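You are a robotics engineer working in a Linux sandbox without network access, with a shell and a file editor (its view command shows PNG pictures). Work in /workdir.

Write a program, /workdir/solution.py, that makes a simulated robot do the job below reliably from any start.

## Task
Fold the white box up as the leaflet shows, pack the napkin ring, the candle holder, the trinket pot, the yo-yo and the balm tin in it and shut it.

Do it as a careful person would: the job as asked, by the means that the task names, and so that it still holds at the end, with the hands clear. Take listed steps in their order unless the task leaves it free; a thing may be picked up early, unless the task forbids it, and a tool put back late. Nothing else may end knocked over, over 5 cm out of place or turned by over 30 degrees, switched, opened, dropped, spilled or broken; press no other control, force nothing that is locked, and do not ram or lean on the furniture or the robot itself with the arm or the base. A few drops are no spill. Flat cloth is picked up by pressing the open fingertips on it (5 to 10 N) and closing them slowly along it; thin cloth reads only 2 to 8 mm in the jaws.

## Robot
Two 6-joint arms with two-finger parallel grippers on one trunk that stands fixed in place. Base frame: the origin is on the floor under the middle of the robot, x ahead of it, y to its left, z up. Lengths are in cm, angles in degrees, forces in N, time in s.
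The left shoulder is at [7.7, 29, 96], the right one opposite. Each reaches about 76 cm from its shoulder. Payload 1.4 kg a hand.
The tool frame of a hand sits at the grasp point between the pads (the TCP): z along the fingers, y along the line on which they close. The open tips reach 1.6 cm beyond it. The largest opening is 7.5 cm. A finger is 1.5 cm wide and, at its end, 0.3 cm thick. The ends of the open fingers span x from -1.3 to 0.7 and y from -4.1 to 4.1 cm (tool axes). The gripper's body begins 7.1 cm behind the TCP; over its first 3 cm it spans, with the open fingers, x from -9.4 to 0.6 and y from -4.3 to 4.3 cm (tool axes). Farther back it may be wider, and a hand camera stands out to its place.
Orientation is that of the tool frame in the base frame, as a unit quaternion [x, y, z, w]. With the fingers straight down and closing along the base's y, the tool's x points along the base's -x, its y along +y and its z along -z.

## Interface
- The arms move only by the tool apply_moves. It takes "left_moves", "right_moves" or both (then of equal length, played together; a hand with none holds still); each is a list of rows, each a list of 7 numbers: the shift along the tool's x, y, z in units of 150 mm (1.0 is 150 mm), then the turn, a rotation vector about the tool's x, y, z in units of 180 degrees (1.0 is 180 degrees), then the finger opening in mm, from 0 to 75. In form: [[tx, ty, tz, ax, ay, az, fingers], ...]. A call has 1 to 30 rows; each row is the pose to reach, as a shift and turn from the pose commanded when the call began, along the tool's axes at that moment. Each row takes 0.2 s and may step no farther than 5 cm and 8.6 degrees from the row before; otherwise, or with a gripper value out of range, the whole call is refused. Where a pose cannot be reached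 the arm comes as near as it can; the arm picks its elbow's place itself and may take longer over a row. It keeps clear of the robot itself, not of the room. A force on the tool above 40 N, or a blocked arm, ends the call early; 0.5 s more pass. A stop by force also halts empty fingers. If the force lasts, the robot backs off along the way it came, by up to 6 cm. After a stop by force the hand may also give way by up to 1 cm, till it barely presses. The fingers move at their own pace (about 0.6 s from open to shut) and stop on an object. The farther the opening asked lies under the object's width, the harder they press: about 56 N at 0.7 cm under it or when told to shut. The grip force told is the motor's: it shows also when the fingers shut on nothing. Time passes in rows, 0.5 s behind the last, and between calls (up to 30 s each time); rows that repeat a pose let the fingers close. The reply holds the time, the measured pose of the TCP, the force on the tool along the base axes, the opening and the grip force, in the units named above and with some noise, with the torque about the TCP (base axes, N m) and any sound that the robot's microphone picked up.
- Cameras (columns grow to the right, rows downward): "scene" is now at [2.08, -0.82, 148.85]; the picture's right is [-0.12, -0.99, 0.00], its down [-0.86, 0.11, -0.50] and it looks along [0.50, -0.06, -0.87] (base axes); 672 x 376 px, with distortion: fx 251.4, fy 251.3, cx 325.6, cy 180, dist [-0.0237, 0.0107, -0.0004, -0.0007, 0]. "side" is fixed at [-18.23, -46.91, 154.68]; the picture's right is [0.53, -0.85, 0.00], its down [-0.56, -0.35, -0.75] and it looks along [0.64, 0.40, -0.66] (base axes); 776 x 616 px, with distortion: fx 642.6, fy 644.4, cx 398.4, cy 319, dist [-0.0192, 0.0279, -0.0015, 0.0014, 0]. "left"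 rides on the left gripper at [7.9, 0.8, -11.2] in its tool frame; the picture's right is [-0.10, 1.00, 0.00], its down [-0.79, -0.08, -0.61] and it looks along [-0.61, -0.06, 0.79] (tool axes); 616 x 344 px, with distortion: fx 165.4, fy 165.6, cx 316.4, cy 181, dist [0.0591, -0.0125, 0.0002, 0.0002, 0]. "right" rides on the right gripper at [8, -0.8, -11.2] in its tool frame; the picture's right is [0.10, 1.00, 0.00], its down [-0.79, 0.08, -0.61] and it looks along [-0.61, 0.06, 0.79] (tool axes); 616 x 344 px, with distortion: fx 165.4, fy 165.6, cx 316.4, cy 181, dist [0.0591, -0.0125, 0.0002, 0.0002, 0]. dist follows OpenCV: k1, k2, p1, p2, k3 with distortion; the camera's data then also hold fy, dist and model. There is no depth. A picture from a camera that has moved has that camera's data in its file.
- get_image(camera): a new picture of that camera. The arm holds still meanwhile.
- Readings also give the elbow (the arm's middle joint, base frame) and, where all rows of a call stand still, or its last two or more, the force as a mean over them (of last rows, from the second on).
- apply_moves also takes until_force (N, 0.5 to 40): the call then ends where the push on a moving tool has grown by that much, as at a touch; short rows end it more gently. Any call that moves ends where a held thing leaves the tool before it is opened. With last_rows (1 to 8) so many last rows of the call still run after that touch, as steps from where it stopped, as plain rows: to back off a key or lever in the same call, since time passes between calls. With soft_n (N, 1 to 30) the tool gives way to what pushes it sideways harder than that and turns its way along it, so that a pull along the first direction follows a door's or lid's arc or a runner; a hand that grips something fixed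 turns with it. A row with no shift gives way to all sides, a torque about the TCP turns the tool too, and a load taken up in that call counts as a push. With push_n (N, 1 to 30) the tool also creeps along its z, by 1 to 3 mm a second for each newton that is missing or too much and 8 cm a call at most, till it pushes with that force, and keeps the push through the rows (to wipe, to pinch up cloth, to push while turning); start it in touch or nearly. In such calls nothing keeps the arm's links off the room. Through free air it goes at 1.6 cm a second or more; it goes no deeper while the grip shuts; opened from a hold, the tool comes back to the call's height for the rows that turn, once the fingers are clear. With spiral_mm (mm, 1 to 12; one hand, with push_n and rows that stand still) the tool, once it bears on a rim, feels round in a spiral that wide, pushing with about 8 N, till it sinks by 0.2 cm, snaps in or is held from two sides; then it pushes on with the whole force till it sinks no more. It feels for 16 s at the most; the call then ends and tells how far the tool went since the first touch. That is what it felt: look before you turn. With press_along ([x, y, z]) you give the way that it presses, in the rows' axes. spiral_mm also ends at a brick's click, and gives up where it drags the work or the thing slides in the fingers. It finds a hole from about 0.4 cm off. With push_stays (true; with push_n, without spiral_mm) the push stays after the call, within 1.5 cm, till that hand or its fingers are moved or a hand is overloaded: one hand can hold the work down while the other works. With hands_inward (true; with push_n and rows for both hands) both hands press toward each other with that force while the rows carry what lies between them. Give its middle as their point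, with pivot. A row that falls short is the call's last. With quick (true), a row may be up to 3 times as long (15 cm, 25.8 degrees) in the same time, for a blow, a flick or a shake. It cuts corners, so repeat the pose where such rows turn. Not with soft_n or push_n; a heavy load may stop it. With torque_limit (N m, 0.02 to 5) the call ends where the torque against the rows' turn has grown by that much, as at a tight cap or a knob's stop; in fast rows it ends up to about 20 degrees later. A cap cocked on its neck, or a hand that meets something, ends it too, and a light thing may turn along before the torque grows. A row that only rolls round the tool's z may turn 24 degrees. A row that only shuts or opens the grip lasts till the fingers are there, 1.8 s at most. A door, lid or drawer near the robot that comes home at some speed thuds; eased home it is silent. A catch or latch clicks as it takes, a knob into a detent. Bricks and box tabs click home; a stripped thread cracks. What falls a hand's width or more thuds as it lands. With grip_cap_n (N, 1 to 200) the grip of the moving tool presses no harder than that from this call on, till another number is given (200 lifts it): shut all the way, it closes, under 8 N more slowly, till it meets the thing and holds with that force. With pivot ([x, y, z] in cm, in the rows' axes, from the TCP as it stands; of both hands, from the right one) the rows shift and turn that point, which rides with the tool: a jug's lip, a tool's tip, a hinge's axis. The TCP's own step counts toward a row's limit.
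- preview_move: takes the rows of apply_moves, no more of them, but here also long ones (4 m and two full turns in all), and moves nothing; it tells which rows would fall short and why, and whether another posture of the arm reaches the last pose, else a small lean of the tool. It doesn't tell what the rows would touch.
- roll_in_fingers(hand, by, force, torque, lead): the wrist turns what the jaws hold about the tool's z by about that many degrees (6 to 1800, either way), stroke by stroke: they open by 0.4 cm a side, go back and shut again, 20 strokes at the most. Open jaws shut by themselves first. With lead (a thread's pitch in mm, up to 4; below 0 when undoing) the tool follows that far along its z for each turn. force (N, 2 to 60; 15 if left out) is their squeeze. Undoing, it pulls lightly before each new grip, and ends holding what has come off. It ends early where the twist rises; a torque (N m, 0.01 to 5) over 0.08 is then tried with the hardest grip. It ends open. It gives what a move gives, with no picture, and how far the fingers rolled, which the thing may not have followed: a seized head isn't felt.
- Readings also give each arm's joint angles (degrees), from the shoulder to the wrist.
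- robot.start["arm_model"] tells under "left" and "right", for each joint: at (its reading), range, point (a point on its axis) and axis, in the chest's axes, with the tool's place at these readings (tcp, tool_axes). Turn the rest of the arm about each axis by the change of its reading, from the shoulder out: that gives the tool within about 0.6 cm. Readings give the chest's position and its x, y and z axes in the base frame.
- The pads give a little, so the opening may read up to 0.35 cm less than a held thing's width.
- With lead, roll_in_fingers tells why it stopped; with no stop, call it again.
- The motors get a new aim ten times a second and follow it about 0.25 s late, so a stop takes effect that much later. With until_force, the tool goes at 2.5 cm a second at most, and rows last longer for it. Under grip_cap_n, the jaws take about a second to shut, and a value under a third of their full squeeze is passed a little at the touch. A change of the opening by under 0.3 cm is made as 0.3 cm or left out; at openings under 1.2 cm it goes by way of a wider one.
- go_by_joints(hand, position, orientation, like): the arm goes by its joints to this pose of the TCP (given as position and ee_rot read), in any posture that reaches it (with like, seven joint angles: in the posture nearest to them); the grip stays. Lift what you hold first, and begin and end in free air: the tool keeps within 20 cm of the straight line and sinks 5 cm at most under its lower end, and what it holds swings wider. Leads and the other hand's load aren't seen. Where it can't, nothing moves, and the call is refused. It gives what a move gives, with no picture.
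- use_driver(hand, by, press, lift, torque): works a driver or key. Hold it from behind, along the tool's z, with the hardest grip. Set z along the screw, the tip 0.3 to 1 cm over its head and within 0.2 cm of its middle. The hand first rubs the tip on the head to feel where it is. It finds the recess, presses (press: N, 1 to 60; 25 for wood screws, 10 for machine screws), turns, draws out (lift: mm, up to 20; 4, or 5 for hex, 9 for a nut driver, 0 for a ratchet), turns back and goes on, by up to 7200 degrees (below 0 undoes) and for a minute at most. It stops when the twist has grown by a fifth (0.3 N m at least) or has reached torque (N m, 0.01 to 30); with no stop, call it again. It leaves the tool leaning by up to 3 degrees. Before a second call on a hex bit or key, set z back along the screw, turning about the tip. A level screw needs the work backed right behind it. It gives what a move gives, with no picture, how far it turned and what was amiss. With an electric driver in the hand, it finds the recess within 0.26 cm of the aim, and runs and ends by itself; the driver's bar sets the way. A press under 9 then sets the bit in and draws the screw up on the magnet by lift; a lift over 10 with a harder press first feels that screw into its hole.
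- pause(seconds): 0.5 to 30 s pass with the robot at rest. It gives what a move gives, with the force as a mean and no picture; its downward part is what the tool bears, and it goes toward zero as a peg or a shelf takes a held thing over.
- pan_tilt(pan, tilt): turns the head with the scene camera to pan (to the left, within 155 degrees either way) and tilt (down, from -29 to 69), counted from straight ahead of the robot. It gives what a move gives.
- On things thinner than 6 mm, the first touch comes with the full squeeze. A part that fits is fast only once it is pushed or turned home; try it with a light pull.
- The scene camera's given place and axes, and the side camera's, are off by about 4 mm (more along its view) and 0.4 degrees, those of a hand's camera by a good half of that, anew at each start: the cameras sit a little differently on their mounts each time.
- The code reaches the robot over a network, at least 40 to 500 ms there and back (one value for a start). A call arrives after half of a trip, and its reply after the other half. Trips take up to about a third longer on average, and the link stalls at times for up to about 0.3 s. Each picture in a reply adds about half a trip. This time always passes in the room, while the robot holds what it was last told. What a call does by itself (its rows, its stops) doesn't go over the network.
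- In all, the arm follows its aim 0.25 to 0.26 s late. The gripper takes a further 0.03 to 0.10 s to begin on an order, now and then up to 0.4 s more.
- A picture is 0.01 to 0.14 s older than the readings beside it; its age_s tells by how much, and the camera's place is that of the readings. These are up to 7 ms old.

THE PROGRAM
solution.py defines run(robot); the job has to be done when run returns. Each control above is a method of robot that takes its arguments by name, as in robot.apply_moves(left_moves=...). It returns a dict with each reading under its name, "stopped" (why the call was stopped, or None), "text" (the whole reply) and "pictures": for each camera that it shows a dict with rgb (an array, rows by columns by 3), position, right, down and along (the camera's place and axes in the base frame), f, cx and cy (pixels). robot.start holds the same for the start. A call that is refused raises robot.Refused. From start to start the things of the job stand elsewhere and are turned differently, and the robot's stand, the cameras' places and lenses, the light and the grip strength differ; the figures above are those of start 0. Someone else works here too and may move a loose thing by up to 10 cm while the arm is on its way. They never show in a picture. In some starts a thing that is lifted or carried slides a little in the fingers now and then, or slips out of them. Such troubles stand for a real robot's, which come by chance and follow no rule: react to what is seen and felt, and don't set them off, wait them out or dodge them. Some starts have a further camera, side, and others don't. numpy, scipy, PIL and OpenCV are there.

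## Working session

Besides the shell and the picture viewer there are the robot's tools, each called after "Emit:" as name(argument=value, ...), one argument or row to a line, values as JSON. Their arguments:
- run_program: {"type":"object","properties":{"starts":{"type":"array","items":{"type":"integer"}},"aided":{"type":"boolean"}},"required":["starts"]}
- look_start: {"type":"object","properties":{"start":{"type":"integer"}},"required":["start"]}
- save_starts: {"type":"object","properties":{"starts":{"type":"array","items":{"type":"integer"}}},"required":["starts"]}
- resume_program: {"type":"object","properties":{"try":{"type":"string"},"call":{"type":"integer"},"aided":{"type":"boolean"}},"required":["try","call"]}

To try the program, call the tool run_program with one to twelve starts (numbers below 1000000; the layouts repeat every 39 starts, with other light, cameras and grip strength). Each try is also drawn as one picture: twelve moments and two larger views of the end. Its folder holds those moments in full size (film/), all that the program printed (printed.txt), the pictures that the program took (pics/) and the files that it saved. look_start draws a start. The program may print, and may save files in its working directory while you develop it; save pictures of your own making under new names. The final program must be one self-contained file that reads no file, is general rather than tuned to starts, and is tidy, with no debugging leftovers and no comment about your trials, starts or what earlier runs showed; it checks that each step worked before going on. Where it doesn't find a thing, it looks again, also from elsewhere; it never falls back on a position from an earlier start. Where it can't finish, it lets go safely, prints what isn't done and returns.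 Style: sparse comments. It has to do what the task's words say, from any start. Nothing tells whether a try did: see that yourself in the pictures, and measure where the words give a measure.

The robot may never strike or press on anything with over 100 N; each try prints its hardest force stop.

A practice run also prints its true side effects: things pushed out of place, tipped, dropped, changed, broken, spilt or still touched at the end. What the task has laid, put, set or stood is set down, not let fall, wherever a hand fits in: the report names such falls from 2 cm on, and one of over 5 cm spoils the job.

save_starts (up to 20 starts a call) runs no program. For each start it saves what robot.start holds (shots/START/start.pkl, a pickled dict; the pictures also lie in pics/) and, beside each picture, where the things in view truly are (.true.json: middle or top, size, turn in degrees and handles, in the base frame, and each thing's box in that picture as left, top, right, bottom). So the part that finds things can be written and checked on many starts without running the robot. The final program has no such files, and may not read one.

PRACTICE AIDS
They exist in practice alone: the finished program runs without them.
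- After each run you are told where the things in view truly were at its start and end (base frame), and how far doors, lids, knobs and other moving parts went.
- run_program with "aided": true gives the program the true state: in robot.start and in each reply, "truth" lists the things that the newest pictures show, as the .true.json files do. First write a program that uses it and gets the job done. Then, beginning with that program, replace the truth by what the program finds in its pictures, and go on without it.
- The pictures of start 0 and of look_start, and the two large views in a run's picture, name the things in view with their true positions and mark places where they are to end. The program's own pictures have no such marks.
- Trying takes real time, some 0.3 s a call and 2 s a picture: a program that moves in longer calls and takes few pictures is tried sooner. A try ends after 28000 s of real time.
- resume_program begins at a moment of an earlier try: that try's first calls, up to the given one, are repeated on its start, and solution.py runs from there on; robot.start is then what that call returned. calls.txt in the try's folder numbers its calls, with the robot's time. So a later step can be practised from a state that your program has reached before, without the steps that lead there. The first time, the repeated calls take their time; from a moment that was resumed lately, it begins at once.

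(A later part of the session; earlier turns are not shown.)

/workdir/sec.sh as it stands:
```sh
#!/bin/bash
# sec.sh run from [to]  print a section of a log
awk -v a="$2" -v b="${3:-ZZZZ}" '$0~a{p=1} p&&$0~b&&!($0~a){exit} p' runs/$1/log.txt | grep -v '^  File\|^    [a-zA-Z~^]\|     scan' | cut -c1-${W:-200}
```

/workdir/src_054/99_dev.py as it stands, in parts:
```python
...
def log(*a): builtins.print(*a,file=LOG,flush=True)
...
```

Emit:
run_program(
  starts=[12,35,4,5],
  aided=true,
)

```text
start 12: the program ran to its end; ended at 1166 s after 720 calls; force stops 1, the hardest at 40 N; side effects: none; picture: runs/055_start12/film.png
truly, at the start (base frame, cm): white box middle [33.8, 33.7, 74.1], turned 33.0 degrees; napkin ring middle [46.0, -10.2, 75.0], turned -109.0 degrees; white box inside top [33.7, 33.8, 74.3], turned 33.0 degrees; candle holder middle [45.9, 1.9, 75.0], turned 81.0 degrees; trinket pot middle [22.9, 7.9, 75.1], turned 68.0 degrees; yo-yo middle [36.3, -10.1, 75.1], turned -22.0 degrees; balm tin middle [56.2, -1.2, 74.9], turned 165.0 degrees; white box left front ear middle [30.9, 19.3, 74.1], turned to -0.0 degrees (shut 90.0, open 0.0); white box wall top middle [41.0, 22.4, 74.1], turned to -0.0 degrees (shut 90.0, open 0.0); white box front wall middle [39.4, 24.9, 74.1], turned to -0.0 degrees (shut 90.0, open 0.0); white box inner wall middle [42.6, 20.0, 74.1], turned to -0.0 degrees (shut 90.0, open 0.0); white box left side middle [25.2, 28.1, 74.1], turned to 0.0 degrees (shut 90.0, open 0.0); white box right front ear middle [48.0, 30.4, 74.1], turned to -0.0 degrees (shut 90.0, open 0.0); white box right side middle [42.3, 39.2, 74.1], turned to -0.0 degrees (shut 90.0, open 0.0); white box left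 back ear middle [19.5, 36.9, 74.1], turned to 0.0 degrees (shut 90.0, open 0.0); white box back wall middle [28.1, 42.5, 74.1], turned to -0.0 degrees (shut 90.0, open 0.0)
truly, at the end (base frame, cm): white box middle [39.5, -2.3, 74.1], turned -4.0 degrees; napkin ring middle [35.5, -5.8, 75.3], turned -56.0 degrees; white box inside top [39.5, -2.1, 74.3], turned -4.0 degrees; candle holder middle [42.9, -5.9, 75.3], turned 131.0 degrees; trinket pot middle [39.7, -1.1, 75.4], turned 15.0 degrees; yo-yo middle [36.0, 2.4, 75.4], turned 10.0 degrees; balm tin middle [43.5, 2.5, 75.2], turned -136.0 degrees; white box wall top middle [39.1, -9.9, 79.3], turned to 82.8 degrees (shut 90.0, open 0.0); white box left front ear middle [34.4, -9.6, 76.6], turned to 89.6 degrees (shut 90.0, open 0.0); white box front wall middle [39.0, -10.2, 76.7], turned to 89.5 degrees (shut 90.0, open 0.0)
truly, parts that move: white box left front ear turns from 90 (shut) to 0 (open) degrees: -0 at the start, -78.8 to 163.8 on the way, 89.6 at the end; white box wall top turns from 90 (shut) to 0 (open) degrees: -0 at the start, -0.3 to 88.6 on the way, 82.8 at the end; white box front wall turns from 90 (shut) to 0 (open) degrees: -0 at the start, -0.3 to 90.6 on the way, 89.5 at the end; white box inner wall turns from 90 (shut) to 0 (open) degrees: -0 at the start, -0 to 138.9 on the way, 96.3 at the end; white box left side turns from 90 (shut) to 0 (open) degrees: 0 at the start, 0 to 161.9 on the way, 91.1 at the end; white box right front ear turns from 90 (shut) to 0 (open) degrees: -0 at the start, -74.7 to 165.8 on the way, 89.6 at the end; white box right side turns from 90 (shut) to 0 (open) degrees: -0 at the start, -0 to 160 on the way, 90.5 at the end; white box left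 back ear turns from 90 (shut) to 0 (open) degrees: 0 at the start, -78.8 to 164.9 on the way, 89.5 at the end
The box is folded, packed and shut.

start 35: the program ran to its end; ended at 1047 s after 702 calls; force stops 0; side effects: gift box lid is still touched; picture: runs/055_start35/film.png
truly, at the start (base frame, cm): white box middle [41.3, 25.8, 74.1], turned -33.0 degrees; napkin ring middle [41.4, -11.1, 75.0], turned -156.0 degrees; white box inside top [41.4, 25.9, 74.3], turned -33.0 degrees; candle holder middle [45.5, 0.9, 75.0], turned 63.0 degrees; trinket pot middle [32.8, -0.2, 75.1], turned 132.0 degrees; yo-yo middle [31.9, -14.7, 75.1], turned -158.0 degrees; balm tin middle [41.6, -24.9, 74.9], turned -171.0 degrees; white box front wall middle [35.6, 17.0, 74.1], turned to -0.0 degrees (shut 90.0, open 0.0); white box wall top middle [34.0, 14.6, 74.1], turned to -0.0 degrees (shut 90.0, open 0.0); white box inner wall middle [32.4, 12.2, 74.1], turned to -0.0 degrees (shut 90.0, open 0.0); white box right front ear middle [44.1, 11.4, 74.1], turned to -0.0 degrees (shut 90.0, open 0.0); white box left front ear middle [27.0, 22.6, 74.1], turned to -0.0 degrees (shut 90.0, open 0.0); white box right side middle [49.9, 20.2, 74.1], turned to -0.0 degrees (shut 90.0, open 0.0); white box left side middle [32.8, 31.4, 74.1], turned to -0.0 degrees (shut 90.0, open 0.0); white box back wall middle [47.0, 34.5, 74.1], turned to -0.0 degrees (shut 90.0, open 0.0); white box right back ear middle [55.6, 28.9, 74.1], turned to 0.0 degrees (shut 90.0, open 0.0)
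truly, at the end (base frame, cm): white box middle [35.6, 18.3, 74.1], turned -6.0 degrees; napkin ring middle [41.4, -11.1, 75.0], turned -156.0 degrees; white box inside top [35.6, 18.5, 74.3], turned -6.0 degrees; candle holder middle [50.0, -7.9, 75.0], turned 51.0 degrees; trinket pot middle [28.7, -7.0, 75.1], turned 159.0 degrees; yo-yo middle [31.9, -14.7, 75.1], turned -158.0 degrees; balm tin middle [41.6, -24.9, 74.9], turned -171.0 degrees; white box lid middle [37.9, 38.6, 74.1], turned to 0.0 degrees (shut 90.0, open 0.0); white box back wall middle [36.8, 28.7, 74.1], turned to -0.0 degrees (shut 90.0, open 0.0); white box right lid wing middle [47.0, 37.9, 74.2], turned to 0.3 degrees (shut 90.0, open 0.0); white box right back ear middle [41.2, 25.4, 76.6], turned to 87.1 degrees (shut 90.0, open 0.0); white box left back ear middle [31.8, 26.6, 76.6], turned to 86.3 degrees (shut 90.0, open 0.0); white box left lid wing middle [28.8, 40.0, 74.2], turned to 0.3 degrees (shut 90.0, open 0.0); white box lid flap middle [39.0, 48.0, 74.2], turned to 0.4 degrees (shut 90.0, open 0.0); white box right side middle [43.1, 17.5, 76.7], turned to 91.2 degrees (shut 90.0, open 0.0); white box left side middle [28.1, 19.2, 76.7], turned to 91.6 degrees (shut 90.0, open 0.0)
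truly, parts that move: white box front wall turns from 90 (shut) to 0 (open) degrees: -0 at the start, -0.3 to 90.6 on the way, 50.9 at the end; white box wall top turns from 90 (shut) to 0 (open) degrees: -0 at the start, -1 to 70 on the way, 39 at the end; white box inner wall turns from 90 (shut) to 0 (open) degrees: -0 at the start, -0 to 138.9 on the way, 76.4 at the end; white box right front ear turns from 90 (shut) to 0 (open) degrees: -0 at the start, -75.1 to 165.5 on the way, 88.2 at the end; white box left front ear turns from 90 (shut) to 0 (open) degrees: -0 at the start, -75 to 165.2 on the way, 88.5 at the end; white box right side turns from 90 (shut) to 0 (open) degrees: -0 at the start, -0 to 160.1 on the way, 91.2 at the end; white box left side turns from 90 (shut) to 0 (open) degrees: -0 at the start, -0 to 160 on the way, 91.6 at the end; white box back wall turns from 90 (shut) to 0 (open) degrees: -0 at the start, -0.1 to 0.2 on the way, -0 at the end
CRASH

start 4: the program ran to its end; ended at 135 s after 81 calls; force stops 0; side effects: none; picture: runs/055_start4/film.png
truly, at the start (base frame, cm): white box middle [44.5, 25.3, 74.1], turned 37.0 degrees; napkin ring middle [41.9, -13.8, 75.0], turned -27.0 degrees; white box inside top [44.4, 25.4, 74.3], turned 37.0 degrees; candle holder middle [55.2, -9.6, 75.0], turned -18.0 degrees; trinket pot middle [31.6, 4.7, 75.1], turned -36.0 degrees; yo-yo middle [39.9, 2.4, 75.1], turned -169.0 degrees; balm tin middle [29.6, -9.2, 74.9], turned -145.0 degrees; white box left side middle [36.3, 19.1, 74.1], turned to -0.0 degrees (shut 90.0, open 0.0); white box left back ear middle [30.0, 27.4, 74.1], turned to 0.0 degrees (shut 90.0, open 0.0); white box left front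 ear middle [42.7, 10.7, 74.1], turned to -0.0 degrees (shut 90.0, open 0.0); white box back wall middle [38.1, 33.6, 74.1], turned to -0.0 degrees (shut 90.0, open 0.0); white box front wall middle [50.8, 16.9, 74.1], turned to -0.0 degrees (shut 90.0, open 0.0); white box left lid wing middle [24.6, 36.2, 74.1], turned to 0.0 degrees (shut 90.0, open 0.0); white box wall top middle [52.6, 14.6, 74.1], turned to -0.0 degrees (shut 90.0, open 0.0); white box inner wall middle [54.3, 12.4, 74.1], turned to -0.0 degrees (shut 90.0, open 0.0); white box right side middle [52.6, 31.5, 74.1], turned to -0.0 degrees (shut 90.0, open 0.0)
truly, at the end (base frame, cm): white box middle [48.1, 23.4, 74.2], turned 6.0 degrees; napkin ring middle [41.9, -13.8, 75.0], turned -27.0 degrees; white box inside top [48.0, 23.6, 74.3], turned 6.0 degrees; candle holder middle [55.2, -9.6, 75.0], turned -18.0 degrees; trinket pot middle [49.2, -4.1, 75.1], turned -59.0 degrees; yo-yo middle [40.1, -4.0, 75.1], turned -176.0 degrees; balm tin middle [29.6, -9.2, 74.9], turned -145.0 degrees; white box right back ear middle [57.1, 34.9, 74.2], turned to 0.0 degrees (shut 90.0, open 0.0); white box right lid wing middle [54.9, 45.0, 74.2], turned to 0.1 degrees (shut 90.0, open 0.0); white box back wall middle [46.9, 33.8, 74.2], turned to -0.0 degrees (shut 90.0, open 0.0); white box right side middle [58.2, 24.5, 74.2], turned to -0.0 degrees (shut 90.0, open 0.0); white box lid middle [45.9, 43.7, 74.2], turned to 0.0 degrees (shut 90.0, open 0.0); white box left back ear middle [36.8, 32.7, 74.2], turned to 0.3 degrees (shut 90.0, open 0.0); white box lid flap middle [44.8, 53.1, 74.2], turned to 0.0 degrees (shut 90.0, open 0.0); white box left lid wing middle [36.7, 43.0, 74.2], turned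 to 0.3 degrees (shut 90.0, open 0.0); white box right front ear middle [59.3, 14.1, 74.2], turned to 0.1 degrees (shut 90.0, open 0.0)
truly, parts that move: white box left side turns from 90 (shut) to 0 (open) degrees: -0 at the start, -0 to -0 on the way, 0 at the end; white box left back ear turns from 90 (shut) to 0 (open) degrees: 0 at the start, 0 to 0.3 on the way, 0.3 at the end; white box left front ear turns from 90 (shut) to 0 (open) degrees: -0 at the start, -0 to 0.1 on the way, -0 at the end; white box back wall turns from 90 (shut) to 0 (open) degrees: -0 at the start, -0 to -0 on the way, -0 at the end; white box front wall turns from 90 (shut) to 0 (open) degrees: -0 at the start, -0.2 to -0 on the way, 0 at the end; white box left lid wing turns from 90 (shut) to 0 (open) degrees: 0 at the start, 0 to 0.3 on the way, 0.3 at the end; white box wall top turns from 90 (shut) to 0 (open) degrees: -0 at the start, -0 to 1.1 on the way, 1.1 at the end; white box inner wall turns from 90 (shut) to 0 (open) degrees: -0 at the start, -0 to -0 on the way, 0 at the end
Stopped because the left arm cannot reach [57. 37. 83.]. Not done: lay the blank out; crease the inner; crease the side R; crease the side L; fold up the side L; fold up the side R; turn in the back ear L; turn in the back ear R; turn in the front ear L; turn in the front ear R; lock the front wall; pack the balm tin; pack the yo-yo; pack the candle holder; pack the napkin ring; pack the trinket pot; crease the flap; crease the wing R; crease the wing L; fold in the wing L; fold in the wing R; fold in the flap; shut the lid

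start 5: the program ran to its end; ended at 832 s after 497 calls; force stops 0; side effects: none; picture: runs/055_start5/film.png
truly, at the start (base frame, cm): white box middle [45.5, 24.2, 74.1], turned -16.0 degrees; napkin ring middle [59.8, 0.5, 75.0], turned 16.0 degrees; white box inside top [45.5, 24.4, 74.3], turned -16.0 degrees; candle holder middle [48.1, -11.8, 75.0], turned -8.0 degrees; trinket pot middle [36.4, -3.1, 75.1], turned -11.0 degrees; yo-yo middle [47.8, 0.9, 75.1], turned -77.0 degrees; balm tin middle [58.9, -11.1, 74.9], turned -9.0 degrees; white box left front ear middle [32.8, 17.0, 74.1], turned to -0.0 degrees (shut 90.0, open 0.0); white box wall top middle [41.8, 11.4, 74.1], turned to -0.0 degrees (shut 90.0, open 0.0); white box inner wall middle [41.0, 8.7, 74.1], turned to -0.0 degrees (shut 90.0, open 0.0); white box front wall middle [42.6, 14.2, 74.1], turned to -0.0 degrees (shut 90.0, open 0.0); white box left side middle [35.6, 27.1, 74.1], turned to -0.0 degrees (shut 90.0, open 0.0); white box right front ear middle [52.4, 11.3, 74.1], turned to -0.0 degrees (shut 90.0, open 0.0); white box left back ear middle [38.5, 37.1, 74.1], turned to 0.0 degrees (shut 90.0, open 0.0); white box right side middle [55.3, 21.4, 74.1], turned to -0.0 degrees (shut 90.0, open 0.0); white box back wall middle [48.4, 34.3, 74.1], turned to -0.0 degrees (shut 90.0, open 0.0)
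truly, at the end (base frame, cm): white box middle [42.7, 18.2, 74.1], turned 3.0 degrees; napkin ring middle [56.7, -19.7, 75.0], turned -3.0 degrees; white box inside top [42.7, 18.4, 74.3], turned 3.0 degrees; candle holder middle [48.1, -11.8, 75.0], turned -8.0 degrees; trinket pot middle [34.0, -6.1, 75.1], turned -12.0 degrees; yo-yo middle [41.8, -7.4, 75.1], turned -82.0 degrees; balm tin middle [58.9, -11.1, 74.9], turned -9.0 degrees; white box left lid wing middle [32.5, 38.5, 74.2], turned to 0.2 degrees (shut 90.0, open 0.0); white box lid flap middle [41.2, 48.1, 74.2], turned to 0.4 degrees (shut 90.0, open 0.0); white box lid middle [41.6, 38.6, 74.2], turned to -0.0 degrees (shut 90.0, open 0.0); white box left back ear middle [36.9, 25.7, 77.2], turned to 86.6 degrees (shut 90.0, open 0.0); white box back wall middle [42.1, 28.7, 74.2], turned to 0.0 degrees (shut 90.0, open 0.0); white box right lid wing middle [50.8, 39.4, 74.2], turned to 0.2 degrees (shut 90.0, open 0.0); white box right back ear middle [47.0, 26.1, 76.6], turned to 87.7 degrees (shut 90.0, open 0.0); white box left side middle [34.5, 17.8, 76.7], turned to 78.3 degrees (shut 90.0, open 0.0); white box right side middle [50.2, 18.6, 76.7], turned to 91.4 degrees (shut 90.0, open 0.0)
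truly, parts that move: white box left front ear turns from 90 (shut) to 0 (open) degrees: -0 at the start, -77.4 to 163.9 on the way, 87 at the end; white box wall top turns from 90 (shut) to 0 (open) degrees: -0 at the start, -0.6 to 69.9 on the way, 36.8 at the end; white box inner wall turns from 90 (shut) to 0 (open) degrees: -0 at the start, -0 to 138.8 on the way, 73.8 at the end; white box front wall turns from 90 (shut) to 0 (open) degrees: -0 at the start, -0.2 to 90.6 on the way, 48.5 at the end; white box left side turns from 90 (shut) to 0 (open) degrees: -0 at the start, -0 to 160.7 on the way, 78.3 at the end; white box right front ear turns from 90 (shut) to 0 (open) degrees: -0 at the start, -75.9 to 165.8 on the way, 88.3 at the end; white box left back ear turns from 90 (shut) to 0 (open) degrees: 0 at the start, -77.3 to 163.9 on the way, 86.6 at the end; white box right side turns from 90 (shut) to 0 (open) degrees: -0 at the start, -0 to 160.4 on the way, 91.4 at the end
Stopped because I cannot see the box. Not done: lock the front wall; pack the balm tin; pack the yo-yo; pack the candle holder; pack the napkin ring; pack the trinket pot; crease the flap; crease the wing R; crease the wing L; fold in the wing L; fold in the wing R; fold in the flap; shut the lid
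```

View /workdir/runs/055_start12/film.png

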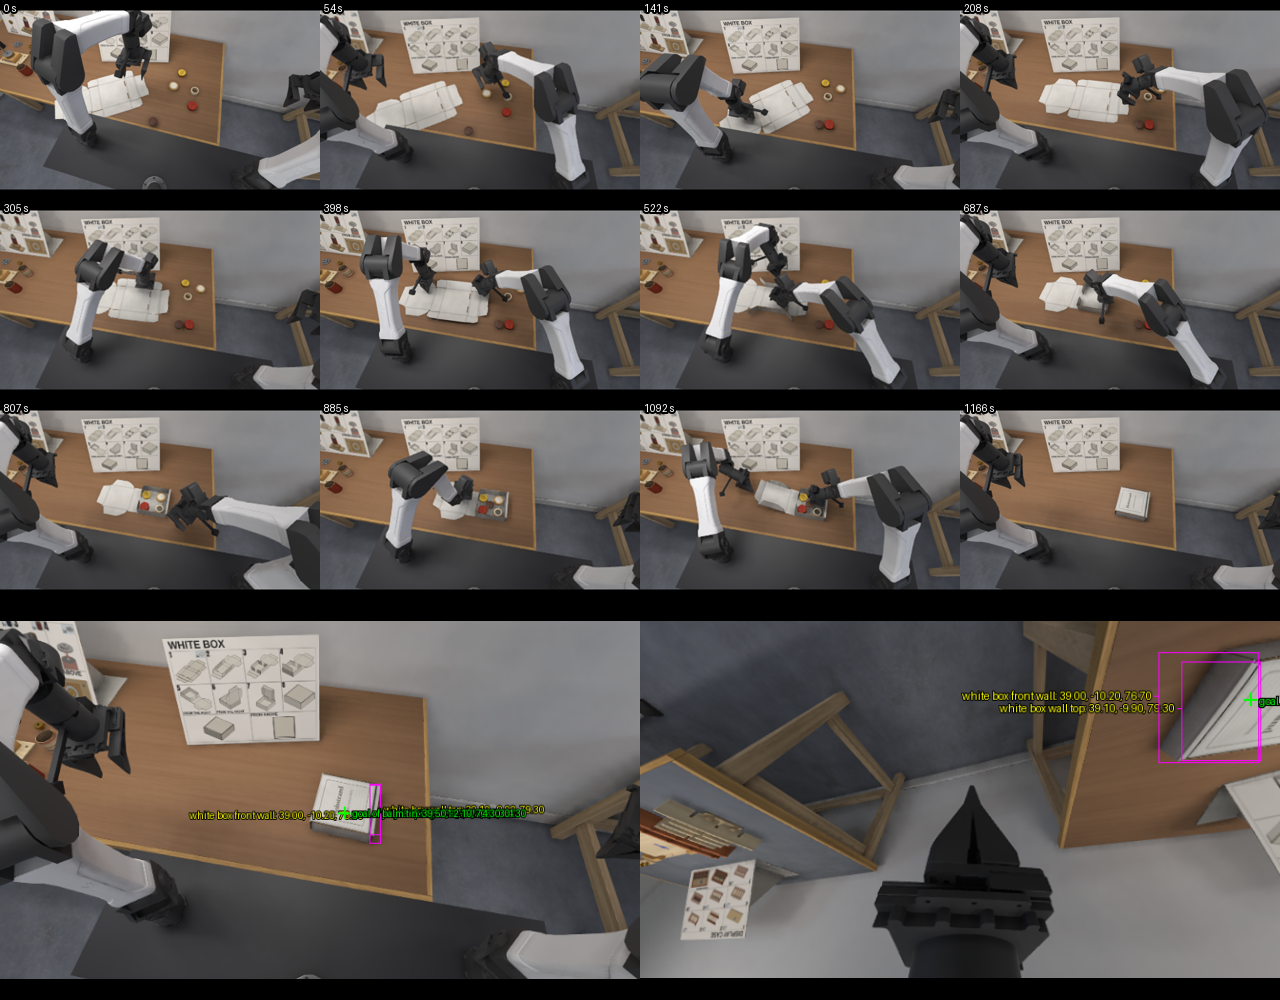

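```bash
cd /workdir; cat > ov.sh <<'E'
#!/bin/bash
# overview of runs
for r in "$@"; do echo "#### $r"; grep -E '^==|FAILED|!!|END|Error' runs/$r/log.txt | grep -v 'steady\|raise Runtime' | sed 's/ real=[0-9]*//; s/== //; s/ t=[0-9]*//; s/stopped in row//; s/; the commanded.*//; s/the held thing left the tool/left/; s/ hand)/)/' | cut -c1-90 | awk '{printf "%s; ", $0} END{print ""}'; done
E
chmod +x ov.sh; ./ov.sh 055_start12 055_start35 055_start4 055_start5; for s in 35 5 12; do W=210 ./sec.sh 055_start$s '== seat' '== (drag|tow|steady)' | head -30; done
```

```text
#### 055_start12
survey #0; learn left #4; learn right #11; pick balm tin right 30 32 #20; shift balm tin to [55.  -7.5] #25; pick candle holder right 39 22 #32; shift candle holder to [ 52.5 -16.5] #37; pick trinket pot right 156 47 #44; shift trinket pot to [28.5 -7. ] #49; drag 39.0 18.5 #56;   !!  6 (left): the force on the tool passed its limit at 40 N (the readings are from afte;   FAILED Blocked(' 6 (left): the force on the tool passed its limit at 40 N (the readings ; drag 39.0 18.5 #72; learn right #122; learn left #136; pry inner #156; pry side R #178; pry side L #201; drag 39.0 18.5 #223; sweep side L #267; sweep side L #289; sweep side R #313; ear back ear L #345; ear back ear R #357; ear front ear L #376; ear front ear R #388; front #400; seat #411;   !!  5 (right): left; tow 39.0 8.5 #425; pick balm tin right 24 33 #438; pack balm tin #443; pick yo-yo right 67 33 #453; pack yo-yo #458; pick candle holder right 15 21 #468; pack candle holder #473; pick napkin ring right 27 21 #483; pack napkin ring #488; pick trinket pot right 61 27 #498; pack trinket pot #503; tow 39.0 -1.5 #511; pry flap #523; pry wing R #535; pry wing L #558; sweep wing L #596; sweep wing R #629; sweep flap #650; lift #673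; raise #682; over #687; tuck #699; press #711; END real 1609 cpu 27; 
#### 055_start35
survey #0; learn left #4; learn right #11; pick trinket pot right 49 22 #20; shift trinket pot to [28.5 -7.5] #25; pick candle holder right 38 22 #32; shift candle holder to [50.  -7.5] #37;   !!  7 (right): left;   FAILED Moved('the candle holder has slipped out'); pick candle holder right 32 22 #47; shift candle holder to [50.  -7.5] #52; drag 39.0 18.0 #59; drag 39.0 18.0 #105; drag 39.0 18.0 #150;   FAILED Failed('the box does not slide into place'); drag 39.0 18.0 #199; drag 39.0 18.0 #241; drag 39.0 18.0 #286;   FAILED Failed('the box does not slide into place'); drag 39.0 18.0 #337; learn right #371; learn left #385; pry inner #405; pry side R #417; pry side L #440; sweep side L #460; sweep side R #495; ear back ear L #527; ear back ear R #539; ear front ear L #558; ear front ear R #570; front #582; seat #593;   !!  4 (right): left;   FAILED Failed('the tabs did not click'); drag 39.0 18.0 #634;   FAILED Failed('I cannot see the box'); drag 39.0 18.0 #663;   FAILED Failed('I cannot see the box'); drag 39.0 18.0 #692;   FAILED Failed('I cannot see the box'); RuntimeError: too many failures; END real 1448 cpu 35; 
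#### 055_start4
survey #0; learn left #4; learn right #11; pick yo-yo right 44 22 #20; shift yo-yo to [39.5 -4. ] #25; pick trinket pot right 54 22 #32; shift trinket pot to [48.5 -4. ] #37; drag 39.0 21.0 #44;   FAILED Blocked('the left arm cannot reach [59. 36. 74.]');   FAILED Blocked('the left arm cannot reach [57. 37. 83.]');   FAILED Blocked('the left arm cannot reach [57. 37. 83.]');   FAILED Blocked('the left arm cannot reach [57. 37. 83.]');   FAILED Blocked('the left arm cannot reach [57. 37. 83.]'); END real 170 cpu 6; 
#### 055_start5
survey #0; learn left #3; learn right #10; pick trinket pot right 43 22 #19; shift trinket pot to [32.5 -6. ] #24; pick napkin ring right 31 32 #31; shift napkin ring to [ 55.5 -19. ] #36; pick yo-yo right 38 22 #43; shift yo-yo to [40.5 -7. ] #48; drag 39.0 19.0 #55; learn right #104; learn left #118; pry inner #138; pry side R #150; drag 39.0 19.0 #173; pry side L #204; sweep side L #223; sweep side R #258; ear back ear L #290; ear back ear R #302; ear front ear L #321; ear front ear R #333; front #345; seat #356;   !!  4 (right): left;   FAILED Failed('the tabs did not click'); front #403;   FAILED Failed('I cannot see the box'); drag 39.0 19.0 #414; front #436;   FAILED Failed('I cannot see the box'); front #454;   FAILED Failed('I cannot see the box'); drag 39.0 19.0 #465; front #487;   FAILED Failed('I cannot see the box'); END real 1020 cpu 23; 
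== seat #593 t=880 real=1201
  !! stopped in row 4 (right hand): the held thing left the tool; the commanded pose is now the measured one
     press front 90.4 rim 66.6 inner 104.7 | l [ 5.26 -7.24  4.97] e[-0.34  0.11 -0.63] F[2.8, -1.9, 28.1] w0.0 36.7 | r [-1.88 -7.31  2.75] e[0.42 0.09 0.25] F[-0.3, -3.9, 0.8] w1.43 0.8 
     close front 90.2 rim 66.6 inner 113.3 | l [ 5.55 -7.31  5.35] e[-0.05  0.04 -0.25] F[-3.1, 2.3, 8.2] w0.0 35.8 | r [-1.76 -7.49  2.64] e[0.54 0.11 0.44] F[0.4, 3.2, 7.5] w0.89 19.8 
     press front 90.2 rim 67.0 inner 112.9 | l [ 5.25 -7.17  4.94] e[-0.35  0.18 -0.66] F[0.1, 0.5, 27.4] w0.0 36.1 | r [-1.74 -7.48  2.64] e[0.56 0.12 0.44] F[0.6, 2.5, 6.5] w0.89 20.4 
     ease front 89.9 rim 69.7 inner 105.0 | l [ 5.25 -7.18  4.93] e[-0.35  0.17 -0.67] F[0.4, -0.3, 27.4] w0.0 36.4 | r [-1.71 -7.34  2.72] e[0.59 0.26 0.52] F[1.5, 2.2, 0.2] w1.27 0.3 
     close front 90.0 rim 69.0 inner 111.0 | l [ 5.55 -7.27  5.34] e[-0.05  0.08 -0.26] F[-2.0, 1.1, 9.2] w0.0 36.9 | r [-1.72 -7.4   2.71] e[0.58 0.2  0.51] F[-3.3, -5.9, 0.2] w0.92 7.1 
     press front 90.0 rim 69.2 inner 110.8 | l [ 5.16 -7.27  4.78] e[-0.44  0.08 -0.82] F[3.1, -0.1, 29.5] w0.0 37.0 | r [-1.73 -7.39  2.7 ] e[0.57 0.21 0.5 ] F[-3.0, -5.0, -0.6] w0.92 7.5 
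     ease front 89.8 rim 69.8 inner 108.5 | l [ 5.16 -7.28  4.77] e[-0.44  0.07 -0.83] F[2.5, -0.3, 28.7] w0.0 36.6 | r [-1.7  -7.4   2.72] e[0.6  0.2  0.52] F[-0.5, -0.9, 0.7] w1.22 0.0 
     close front 90.0 rim 69.5 inner 110.5 | l [ 5.51 -7.38  5.36] e[-0.09 -0.03 -0.24] F[1.1, -0.9, 10.2] w0.0 36.4 | r [-1.7  -7.41  2.72] e[0.6  0.19 0.52] F[-0.2, 1.1, -0.6] w0.89 25.8 
     press front 90.0 rim 69.5 inner 110.5 | l [ 5.13 -7.26  4.73] e[-0.47  0.09 -0.87] F[2.5, -0.8, 28.0] w0.0 36.5 | r [-1.71 -7.39  2.71] e[0.59 0.21 0.51] F[-0.5, 0.7, 0.2] w0.89 26.2 
     ease front 89.8 rim 70.0 inner 108.0 | l [ 5.13 -7.26  4.73] e[-0.47  0.09 -0.87] F[1.6, -0.4, 28.8] w0.0 36.7 | r [-1.7  -7.4   2.71] e[0.6  0.2  0.51] F[-0.3, -0.3, -0.5] w1.27 0.0 
     close front 90.0 rim 69.2 inner 110.8 | l [ 5.49 -7.41  5.34] e[-0.11 -0.06 -0.26] F[0.3, 0.4, 10.8] w0.0 36.4 | r [-1.69 -7.43  2.71] e[0.61 0.17 0.51] F[0.3, 0.4, 0.0] w0.92 8.2 
     press front 90.0 rim 69.3 inner 110.7 | l [ 5.19 -7.09  4.76] e[-0.41  0.26 -0.84] F[0.5, 0.0, 27.4] w0.0 36.5 | r [-1.71 -7.41  2.7 ] e[0.59 0.19 0.5 ] F[0.0, -0.1, 0.3] w0.92 8.6 
     ease front 89.8 rim 69.8 inner 108.5 | l [ 5.2  -7.09  4.76] e[-0.4   0.26 -0.84] F[0.3, -0.4, 27.8] w0.0 36.5 | r [-1.7  -7.42  2.7 ] e[0.6  0.18 0.5 ] F[1.5, -0.4, -0.1] w1.22 0.0 
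     close front 90.0 rim 69.6 inner 110.5 | l [ 5.55 -7.23  5.31] e[-0.05  0.12 -0.29] F[-3.7, 1.9, 9.4] w0.0 36.7 | r [-1.7  -7.42  2.7 ] e[0.6  0.18 0.5 ] F[0.4, 1.0, -0.6] w0.89 25.9 
     press front 90.0 rim 69.6 inner 110.5 | l [ 5.24 -7.14  4.88] e[-0.36  0.21 -0.72] F[0.4, -0.4, 28.2] w0.0 36.9 | r [-1.7  -7.41  2.69] e[0.6  0.19 0.49] F[-0.8, 0.2, 0.2] w0.89 25.8 
     ease front 89.8 rim 70.0 inner 107.9 | l [ 5.24 -7.15  4.88] e[-0.36  0.2  -0.72] F[0.0, -1.0, 27.7] w0.0 36.7 | r [-1.7  -7.41  2.69] e[0.6  0.19 0.49] F[-0.4, 1.8, 0.4] w1.27 0.2 
     close front 90.0 rim 69.2 inner 110.8 | l [ 5.55 -7.3   5.35] e[-0.05  0.05 -0.25] F[1.7, -0.5, 8.5] w0.0 36.9 | r [-1.69 -7.44  2.67] e[0.61 0.16 0.47] F[-0.9, 0.2, 0.2] w0.92 7.9 
     press front 90.0 rim 69.3 inner 110.7 | l [ 5.21 -7.28  4.91] e[-0.39  0.07 -0.69] F[3.0, -0.8, 28.5] w0.0 37.2 | r [-1.7  -7.43  2.67] e[0.6  0.17 0.47] F[0.5, 0.3, -0.3] w0.92 8.4 
     ease front 89.8 rim 69.8 inner 108.6 | l [ 5.2  -7.28  4.9 ] e[-0.4   0.07 -0.7 ] F[2.3, -1.6, 28.2] w0.0 36.4 | r [-1.7  -7.43  2.67] e[0.6  0.17 0.47] F[0.4, 0.0, 0.3] w1.22 0.0 
  FAILED Failed('the tabs did not click')
   #634 look s 0.82/252 moved 0.56 [39.17 18.78] -4.3 err [0.07 0.18] 0.7
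== seat #356 t=582 real=693
  !! stopped in row 4 (right hand): the held thing left the tool; the commanded pose is now the measured one
     press front 90.3 rim 67.1 inner 104.9 | l [ 5.03 -7.24  4.95] e[-0.57  0.11 -0.65] F[1.0, -1.7, 28.6] w0.0 40.2 | r [-1.74 -7.32  2.7 ] e[0.56 0.08 0.2 ] F[3.0, 3.5, 0.4] w1.43 0.4 
     close front 90.1 rim 67.7 inner 112.2 | l [ 5.34 -7.29  5.38] e[-0.26  0.06 -0.22] F[1.6, -1.6, 12.7] w0.0 39.9 | r [-1.81 -7.48  2.64] e[0.49 0.12 0.44] F[1.1, 2.3, 5.6] w0.88 20.9 
     press front 90.1 rim 67.8 inner 112.1 | l [ 4.95 -7.14  4.68] e[-0.65  0.21 -0.92] F[1.5, -3.6, 28.7] w0.0 40.0 | r [-1.79 -7.48  2.64] e[0.51 0.12 0.44] F[1.0, 1.8, 4.6] w0.88 21.5 
     ease front 89.9 rim 69.6 inner 107.0 | l [ 4.94 -7.15  4.67] e[-0.66  0.2  -0.93] F[1.8, -3.4, 28.7] w0.0 40.0 | r [-1.78 -7.44  2.43] e[0.52 0.16 0.23] F[0.7, 2.9, 1.1] w1.29 0.8 
     close front 90.0 rim 69.5 inner 110.5 | l [ 5.36 -7.26  5.38] e[-0.24  0.09 -0.22] F[1.5, -1.9, 12.9] w0.0 40.1 | r [-1.79 -7.46  2.39] e[0.51 0.14 0.19] F[1.7, 2.4, 1.5] w0.92 7.7 
     press front 90.0 rim 69.6 inner 110.4 | l [ 4.92 -7.1   4.63] e[-0.68  0.25 -0.97] F[-1.2, -0.6, 27.9] w0.0 40.2 | r [-1.79 -7.45  2.38] e[0.51 0.15 0.18] F[1.2, 2.2, 1.1] w0.92 7.9 
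     ease front 89.8 rim 69.9 inner 108.1 | l [ 4.93 -7.11  4.64] e[-0.67  0.24 -0.96] F[-0.1, -2.5, 28.2] w0.0 39.8 | r [-1.77 -7.45  2.43] e[0.53 0.15 0.23] F[-2.1, -4.1, 1.6] w1.22 0.1 
     close front 89.9 rim 69.3 inner 109.3 | l [ 5.35 -7.23  5.37] e[-0.25  0.12 -0.23] F[-0.8, -0.6, 11.8] w0.0 40.1 | r [-1.76 -7.46  2.43] e[0.54 0.14 0.23] F[-2.2, -6.5, 1.4] w0.99 7.1 
     press front 90.0 rim 69.9 inner 110.2 | l [ 4.98 -7.14  4.72] e[-0.62  0.21 -0.88] F[3.0, -2.5, 29.4] w0.0 40.6 | r [-1.76 -7.48  2.42] e[0.54 0.12 0.22] F[-2.7, -5.1, 1.0] w0.92 4.2 
     ease front 89.8 rim 69.8 inner 108.4 | l [ 4.98 -7.14  4.71] e[-0.62  0.21 -0.89] F[1.4, -2.3, 28.4] w0.0 40.3 | r [-1.79 -7.47  2.42] e[0.51 0.13 0.22] F[-3.2, -5.0, 1.1] w1.22 0.1 
     close front 90.0 rim 69.5 inner 110.5 | l [ 5.34 -7.23  5.37] e[-0.26  0.12 -0.23] F[-3.8, 1.7, 9.5] w0.0 39.7 | r [-1.89 -7.38  2.41] e[0.41 0.22 0.21] F[-1.8, -6.7, 1.2] w0.88 24.0 
     press front 90.0 rim 69.5 inner 110.5 | l [ 4.93 -7.13  4.7 ] e[-0.67  0.22 -0.9 ] F[0.5, -0.5, 27.6] w0.0 40.3 | r [-1.88 -7.37  2.4 ] e[0.42 0.23 0.2 ] F[-2.3, -5.3, 1.9] w0.88 23.7 
     ease front 89.8 rim 69.8 inner 107.9 | l [ 4.93 -7.13  4.71] e[-0.67  0.22 -0.89] F[-0.1, 0.1, 28.1] w0.0 39.8 | r [-1.87 -7.48  2.33] e[0.43 0.12 0.13] F[1.2, 3.2, 1.3] w1.29 0.3 
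     close front 90.0 rim 69.2 inner 110.8 | l [ 5.32 -7.22  5.41] e[-0.28  0.13 -0.19] F[-4.5, 0.9, 8.8] w0.0 40.2 | r [-1.93 -7.45  2.32] e[0.37 0.15 0.12] F[-1.5, -6.1, 0.0] w0.92 8.1 
     press front 90.0 rim 69.3 inner 110.7 | l [ 4.96 -7.14  4.81] e[-0.64  0.21 -0.79] F[2.1, -2.7, 29.6] w0.0 40.2 | r [-1.92 -7.44  2.31] e[0.38 0.16 0.11] F[-1.6, -4.9, -0.4] w0.92 7.6 
     ease front 89.8 rim 69.9 inner 108.1 | l [ 4.97 -7.14  4.81] e[-0.63  0.21 -0.79] F[2.7, -2.3, 29.1] w0.0 39.9 | r [-1.82 -7.49  2.3 ] e[0.48 0.11 0.1 ] F[-0.1, -0.3, -0.5] w1.22 0.0 
     close front 90.0 rim 69.4 inner 110.5 | l [ 5.32 -7.25  5.41] e[-0.28  0.1  -0.19] F[3.1, -1.7, 11.8] w0.0 40.0 | r [-1.83 -7.51  2.3 ] e[0.47 0.09 0.1 ] F[2.3, 4.4, 1.2] w0.92 4.9 
     press front 90.0 rim 69.7 inner 110.3 | l [ 4.99 -7.12  4.86] e[-0.61  0.23 -0.74] F[2.9, -2.5, 28.9] w0.0 40.5 | r [-1.82 -7.5   2.29] e[0.48 0.1  0.09] F[2.3, 3.3, -0.5] w0.92 4.3 
     ease front 89.8 rim 69.6 inner 108.7 | l [ 4.99 -7.12  4.86] e[-0.61  0.23 -0.74] F[2.5, -2.3, 29.9] w0.0 40.5 | r [-1.91 -7.53  2.36] e[0.39 0.07 0.16] F[1.1, 1.2, 1.8] w1.22 0.1 
  FAILED Failed('the tabs did not click')
   #397 look s 0.82/254 moved 0.22 [39.55 20.09] -1.0 err [-1.35  0.49] 1.0
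== seat #411 t=651 real=826
  !! stopped in row 5 (right hand): the held thing left the tool; the commanded pose is now the measured one
     press front 90.5 rim 69.0 inner 106.8 | l [ 5.2  -7.11  5.06] e[-0.4   0.24 -0.54] F[-0.6, 0.1, 25.0] w0.0 36.9 | r [-2.11 -7.4   2.53] e[ 0.19 -0.    0.03] F[-1.2, -4.0, 1.2] w1.5 0.0 
     close front 90.5 rim 68.4 inner 111.5 | l [ 5.44 -7.15  5.45] e[-0.16  0.2  -0.15] F[-0.6, -0.6, 6.9] w0.0 37.1 | r [-1.97 -7.64  2.42] e[ 0.33 -0.04  0.22] F[-0.8, 0.3, 7.2] w0.92 5.7 
     press front 90.5 rim 87.4 inner 93.1 | l [ 5.17 -6.98  4.8 ] e[-0.43  0.37 -0.8 ] F[0.2, -0.4, 24.2] w0.0 36.7 | r [-1.95 -7.59  2.29] e[0.35 0.01 0.09] F[1.6, 4.1, 3.3] w0.95 7.6 click, click
     ease front 90.5 rim 88.6 inner 91.9 | l [ 5.14 -6.97  4.8 ] e[-0.46  0.38 -0.8 ] F[1.4, -0.9, 22.7] w0.0 37.3 | r [-1.93 -7.56  2.33] e[0.37 0.04 0.13] F[-0.4, 0.7, -0.4] w1.24 0.0 
     open front 89.4 rim 87.3 inner 91.8 | l [ 6.76  4.28 10.7 ] e[-0.24  0.28 -0.3 ] F[6.2, -0.7, -1.2] w0.0 36.8 | r [-1.94 -7.55  2.33] e[0.36 0.05 0.13] F[-0.9, -0.4, 0.3] w3.54 0.0 
```

```bash
cd /workdir; for s in 4 12 35; do echo "#### $s"; awk '/^== drag/{p=1} /^== (learn|pry|pick|ear|sweep|front)/{p=0} p' runs/055_start$s/log.txt | grep -v 'scan\|holds\|find' | cut -c1-130 | head -48; done
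```

```text
#### 4
== drag 39.0 21.0 #44 t=72 real=84
   #48 look l 0.97/194 moved 0.15 [44.06 25.74] 37.4 err [-0.44  0.44] 0.4
     slid | l [-5.31 16.53  0.13] e[ 0.45  0.11 -0.17] F[5.0, 4.9, 12.2] w0.0 37.6 
   #56 look s l 0.95/336 moved 1.69 [41.16 23.02] 40.2 err [-0.44  0.42] 0.2
== steady right -6.5 -12.2 #56 t=88 real=106
   #58 look r 0.96/236 moved 0.20 [41.02 23.11] 40.3 err [-0.58  0.51] 0.3
     slid | l [16.92  6.28  0.2 ] e[-0.61  1.02 -0.1 ] F[-11.2, 2.0, 8.9] w0.0 38.4 
  poor look ('scene', 'left') 0.1 27 [0.01 0.03 0.36]
   #66 look s l 1.00/237 moved 0.16 [47.07 23.9 ] 19.4 err [-0.33  0.5 ] 0.4
  FAILED Blocked('the left arm cannot reach [59. 36. 74.]')
  FAILED Blocked('the left arm cannot reach [57. 37. 83.]')
  FAILED Blocked('the left arm cannot reach [57. 37. 83.]')
  FAILED Blocked('the left arm cannot reach [57. 37. 83.]')
  FAILED Blocked('the left arm cannot reach [57. 37. 83.]')
END real 170 cpu 6
#### 12
== drag 39.0 18.5 #56 t=98 real=113
   #60 look l 0.96/135 moved 0.37 [33.31 34.29] 33.4 err [-0.49  0.59] 0.4
  !! stopped in row 6 (left hand): the force on the tool passed its limit at 40 N (the readings are from after the stop); the comm
  FAILED Blocked('stopped in row 6 (left hand): the force on the tool passed its limit at 40 N (the readings are from after the st
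   #71 look s 0.72/161 moved 3.68 [35.14 31.28] 32.8 err [-0.26  0.38] 0.8
   #72 scene balm tin [55.56 -8.   74.  ] 0.79 err [0.56 0.1 ] in box [ -4.05 -43.46   0.7 ] tilt 0
   #72 scene yo-yo [ 29.66 -12.    74.  ] 0.93 err [0.16 0.  ] in box [-27.74 -33.25   0.9 ] tilt 0
   #72 scene candle holder [ 52.92 -17.08  74.  ] 0.71 err [0.42 0.12] in box [-10.99 -49.85   0.8 ] tilt 0
   #72 scene napkin ring [ 46. -10.  74.] 0.71 err [0.  0.2] in box [-12.79 -40.47   0.8 ] tilt 0
   #72 scene trinket pot [28.66 -6.58 74.  ] 0.86 err [-0.04  0.22] in box [-25.66 -28.42   0.9 ] tilt 0
== drag 39.0 18.5 #72 t=123 real=144
   #74 look l 0.96/136 moved 0.24 [35.09 31.48] 32.9 err [-0.31  0.58] 0.9
     slid | l [-9.93  1.34  0.26] e[-0.86 -0.28 -0.04] F[-2.7, -1.2, 2.5] w0.0 37.4 
  poor look ('scene', 'left') 0.06 17 [0.02 0.02 0.12]
   #82 look s l 0.83/252 moved 0.09 [36.82 16.52] 39.5 err [-0.18  0.22] 0.5
== steady right 6.5 -12.2 #82 t=140 real=169
   #85 look r 0.86/126 moved 0.31 [36.71 16.8 ] 39.5 err [-0.29  0.5 ] 0.5
     slid | l [17.05 14.21  0.07] e[-0.62  0.78 -0.23] F[-7.7, -1.4, 8.0] w0.0 36.5 
  poor look ('scene', 'left') 0.04 14 [0.02 0.02 0.42]
   #93 look s l 0.96/270 moved 0.07 [39.97 21.19] 20.5 err [-0.23  0.29] 0.5
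     slid | l [16.08 14.62  0.02] e[-1.14  0.42 -0.28] F[-9.8, 0.3, 9.9] w0.0 37.1 
  poor look ('scene', 'left') 0.33 92 [0.  0.  0.1]
   #98 look s l 0.98/261 moved 0.06 [42.36 23.34] 8.3 err [-0.24  0.34] 0.3
     slid | l [13.46 15.4  -0.01] e[-0.65 -0.09 -0.31] F[-10.3, -1.5, 7.6] w0.0 36.6 
   #103 look s l 0.98/255 moved 0.75 [43.57 24.12] 2.7 err [-0.23  0.32] 0.7
     slid | l [ 6.01 10.61 -0.02] e[ 0.94  0.26 -0.32] F[5.5, 6.1, 10.5] w0.0 36.9 
   #111 look s l 0.98/309 moved 0.79 [39.63 18.82] 3.0 err [-0.27  0.22] 1.0
     slid | l [10.14 15.74 -0.03] e[ 0.96  0.17 -0.33] F[5.4, 3.6, 11.0] w0.0 37.2 
   #116 look s l 0.98/312 moved 0.61 [39.55 18.76] 3.0 err [-0.25  0.26] 1.0
   #121 look s 1.00/303 moved 0.12 [39.65 18.81] 3.0 err [-0.15  0.31] 1.0
  sight scene 1.0 303 [0.3  0.45 0.31 0.29 0.24 0.14]
     misfit before [-0.35 -0.32 -1.78 -0.17  0.17  0.24] rms 0.29
== drag 39.0 18.5 #223 t=366 real=389
   #226 look l 0.97/191 moved 0.12 [40.06 18.99] 4.1 err [-0.34  0.59] 1.1
     slid | l [-3.78 16.26  0.05] e[ 0.21 -0.05 -0.25] F[5.7, 1.8, 11.4] w0.0 40.1 
   #233 look s l 0.97/332 moved 1.85 [37.52 18.33] 6.6 err [-0.28  0.63] 0.6
== steady right 6.5 -12.2 #233 t=379 real=406
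   #235 look r 0.99/180 moved 0.18 [37.41 18.4 ] 6.7 err [-0.39  0.7 ] 0.7
     slid | l [ 3.28 17.3   0.08] e[ 0.9   0.06 -0.22] F[3.9, 0.0, 5.7] w0.0 39.8 
   #243 look s l 0.99/269 moved 1.83 [37.9  18.66] 5.0 err [-0.3   0.66] 1.0
     slid | l [ 4.28 17.31  0.06] e[ 0.09 -0.09 -0.24] F[-6.3, -0.9, 4.4] w0.0 39.5 
   #247 look s l 1.00/263 moved 1.10 [38.29 18.88] 3.4 err [-0.31  0.68] 1.4
     slid | l [ 4.59 17.17  0.06] e[ 0.09 -0.06 -0.24] F[-8.2, 1.0, 5.5] w0.0 39.3 
   #251 look s l 1.00/272 moved 0.54 [38.57 19.03] 2.1 err [-0.33  0.63] 1.1
     slid | l [ 4.17 16.27  0.04] e[-0.06 -0.64 -0.26] F[-5.7, 1.2, 6.4] w0.0 40.2 
   #259 look s l 1.00/324 moved 0.42 [38.7  18.39] 1.8 err [-0.3   0.59] 0.8
== steady right 4 -2 #262 t=420 real=472
   #264 look r 0.99/165 moved 0.13 [38.63 18.46] 1.9 err [-0.37  0.66] 0.9
#### 35
== drag 39.0 18.0 #59 t=99 real=117
   #64 look l 0.98/236 moved 0.31 [41.44 26.32] -33.3 err [0.14 0.52] -0.3
     slid | l [-0.24  8.96 -0.1 ] e[ 0.08  0.07 -0.4 ] F[6.1, 3.7, 9.9] w0.0 33.0 
   #71 look s l 0.98/324 moved 1.23 [37.13 20.75] -33.8 err [0.03 0.35] 0.2
== steady right 6.5 -12.2 #71 t=116 real=142
   #73 look r 0.99/230 moved 0.32 [36.9 20.9] -33.6 err [-0.2  0.5] 0.4
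     slid | l [-15.01   7.22   0.01] e[-0.63 -1.   -0.29] F[-0.3, -0.3, 6.0] w0.0 32.8 
  poor look ('scene', 'left') 0.16 39 [0.01 0.01 0.14]
   #81 look s l 0.97/263 moved 0.18 [30.98 21.01] -8.1 err [0.08 0.31] -0.1
     slid | l [-9.13 10.93  0.06] e[-1.41 -1.13 -0.24] F[-0.6, -2.1, 6.6] w0.0 33.1 
   #86 look s l 0.90/209 moved 1.66 [29.64 20.54] -2.4 err [0.04 0.24] 0.6
     slid | l [-8.2  10.87  0.09] e[-0.07 -0.24 -0.21] F[4.0, 2.1, 2.1] w0.0 33.0 
   #90 look s l 0.96/200 moved 1.00 [29.33 20.39] -1.1 err [0.03 0.29] -0.1
     slid | l [2.9  8.41 0.09] e[ 2.25 -0.52 -0.21] F[3.7, -1.0, -0.1] w0.0 33.3 
  poor look ('scene', 'left') 0.03 9 [0.26 0.05 2.81]
   #98 look s l 0.98/242 moved 0.14 [29.69 20.11] -1.8 err [-0.01  0.31] 0.2
     slid | l [12.33  6.55  0.04] e[ 1.21 -0.36 -0.26] F[4.1, -0.1, 4.0] w0.0 32.4 
  poor look ('scene', 'left') 0.08 23 [0.83 0.02 2.37]
   #103 look s l 0.97/204 moved 0.22 [31.35 19.89] -3.2 err [0.05 0.39] -0.2
== drag 39.0 18.0 #105 t=167 real=225
   #107 look l 0.97/159 moved 0.14 [31.27 19.96] -3.0 err [-0.03  0.46] 0.0
     slid | l [ 7.54 16.03  0.05] e[ 2.19  0.03 -0.25] F[5.3, -0.7, 2.9] w0.0 33.0 
  poor look ('scene', 'left') 0.1 32 [0.03 0.01 0.69]
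   #115 look s l 0.99/242 moved 0.05 [31.03 19.81] -3.7 err [-0.07  0.41] 0.3
== steady right 6.5 -12.2 #115 t=181 real=242
   #117 look r 1.00/204 moved 0.39 [30.75 19.94] -3.3 err [-0.35  0.54] 0.7
     slid | l [ 6.07 16.22 -0.06] e[ 0.98  0.28 -0.36] F[7.1, -0.7, 10.6] w0.0 32.8 
   #125 look s l 0.99/195 moved 1.03 [30.41 19.7 ] -0.6 err [0.01 0.4 ] 0.4
     slid | l [ 7.1  16.18 -0.09] e[ 0.98  0.03 -0.39] F[8.2, -0.4, 11.2] w0.0 32.8 
   #130 look s l 0.99/196 moved 0.76 [30.4  19.67] -0.6 err [-0.    0.37] 0.4
     slid | l [ 7.12 16.19 -0.05] e[ 1.    0.2  -0.35] F[6.6, 0.5, 9.9] w0.0 32.1 
   #135 look s l 0.99/197 moved 0.78 [30.39 19.71] -0.5 err [-0.01  0.41] 0.5
     slid | l [17.31 14.59 -0.22] e[ 2.69 -0.09 -0.52] F[6.3, 0.0, 2.9] w0.0 32.5 
  poor look ('scene', 'left') 0.03 10 [0.63 0.03 3.04]
   #143 look s l 0.97/231 moved 0.06 [31.22 19.76] -3.2 err [0.02 0.36] -0.2
     slid | l [24.7  13.89 -0.24] e[ 2.26 -0.04 -0.54] F[8.5, -0.5, 5.2] w0.0 32.9 
  poor look ('scene', 'left') 0.05 15 [1.   0.03 2.65]
   #148 look s l 0.99/162 moved 0.00 [31.22 19.76] -3.1 err [0.02 0.36] -0.1
== drag 39.0 18.0 #150 t=230 real=291
   #152 look l 0.97/159 moved 0.14 [31.23 19.88] -3.2 err [0.03 0.48] -0.2
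     slid | l [ 6.67 15.95 -0.03] e[ 0.14 -0.02 -0.33] F[-6.1, 1.3, 3.9] w0.0 32.8 
  poor look ('scene', 'left') 0.09 30 [0.03 0.01 0.64]
   #159 look s l 0.99/243 moved 0.07 [31.01 19.62] -3.8 err [0.01 0.32] 0.2
== steady right 6.5 -12.2 #159 t=242 real=301
   #161 look r 0.99/200 moved 0.38 [30.75 19.73] -3.5 err [-0.25  0.43] 0.5
     slid | l [ 5.05 16.31 -0.06] e[ 1.29  0.45 -0.36] F[7.1, 0.6, 9.2] w0.0 33.1 
   #169 look s l 0.99/198 moved 1.26 [30.46 19.57] -1.0 err [-0.04  0.37] 0.0
     slid | l [ 5.56 16.33 -0.02] e[ 0.71  0.08 -0.32] F[7.8, 0.3, 7.6] w0.0 33.0 
```

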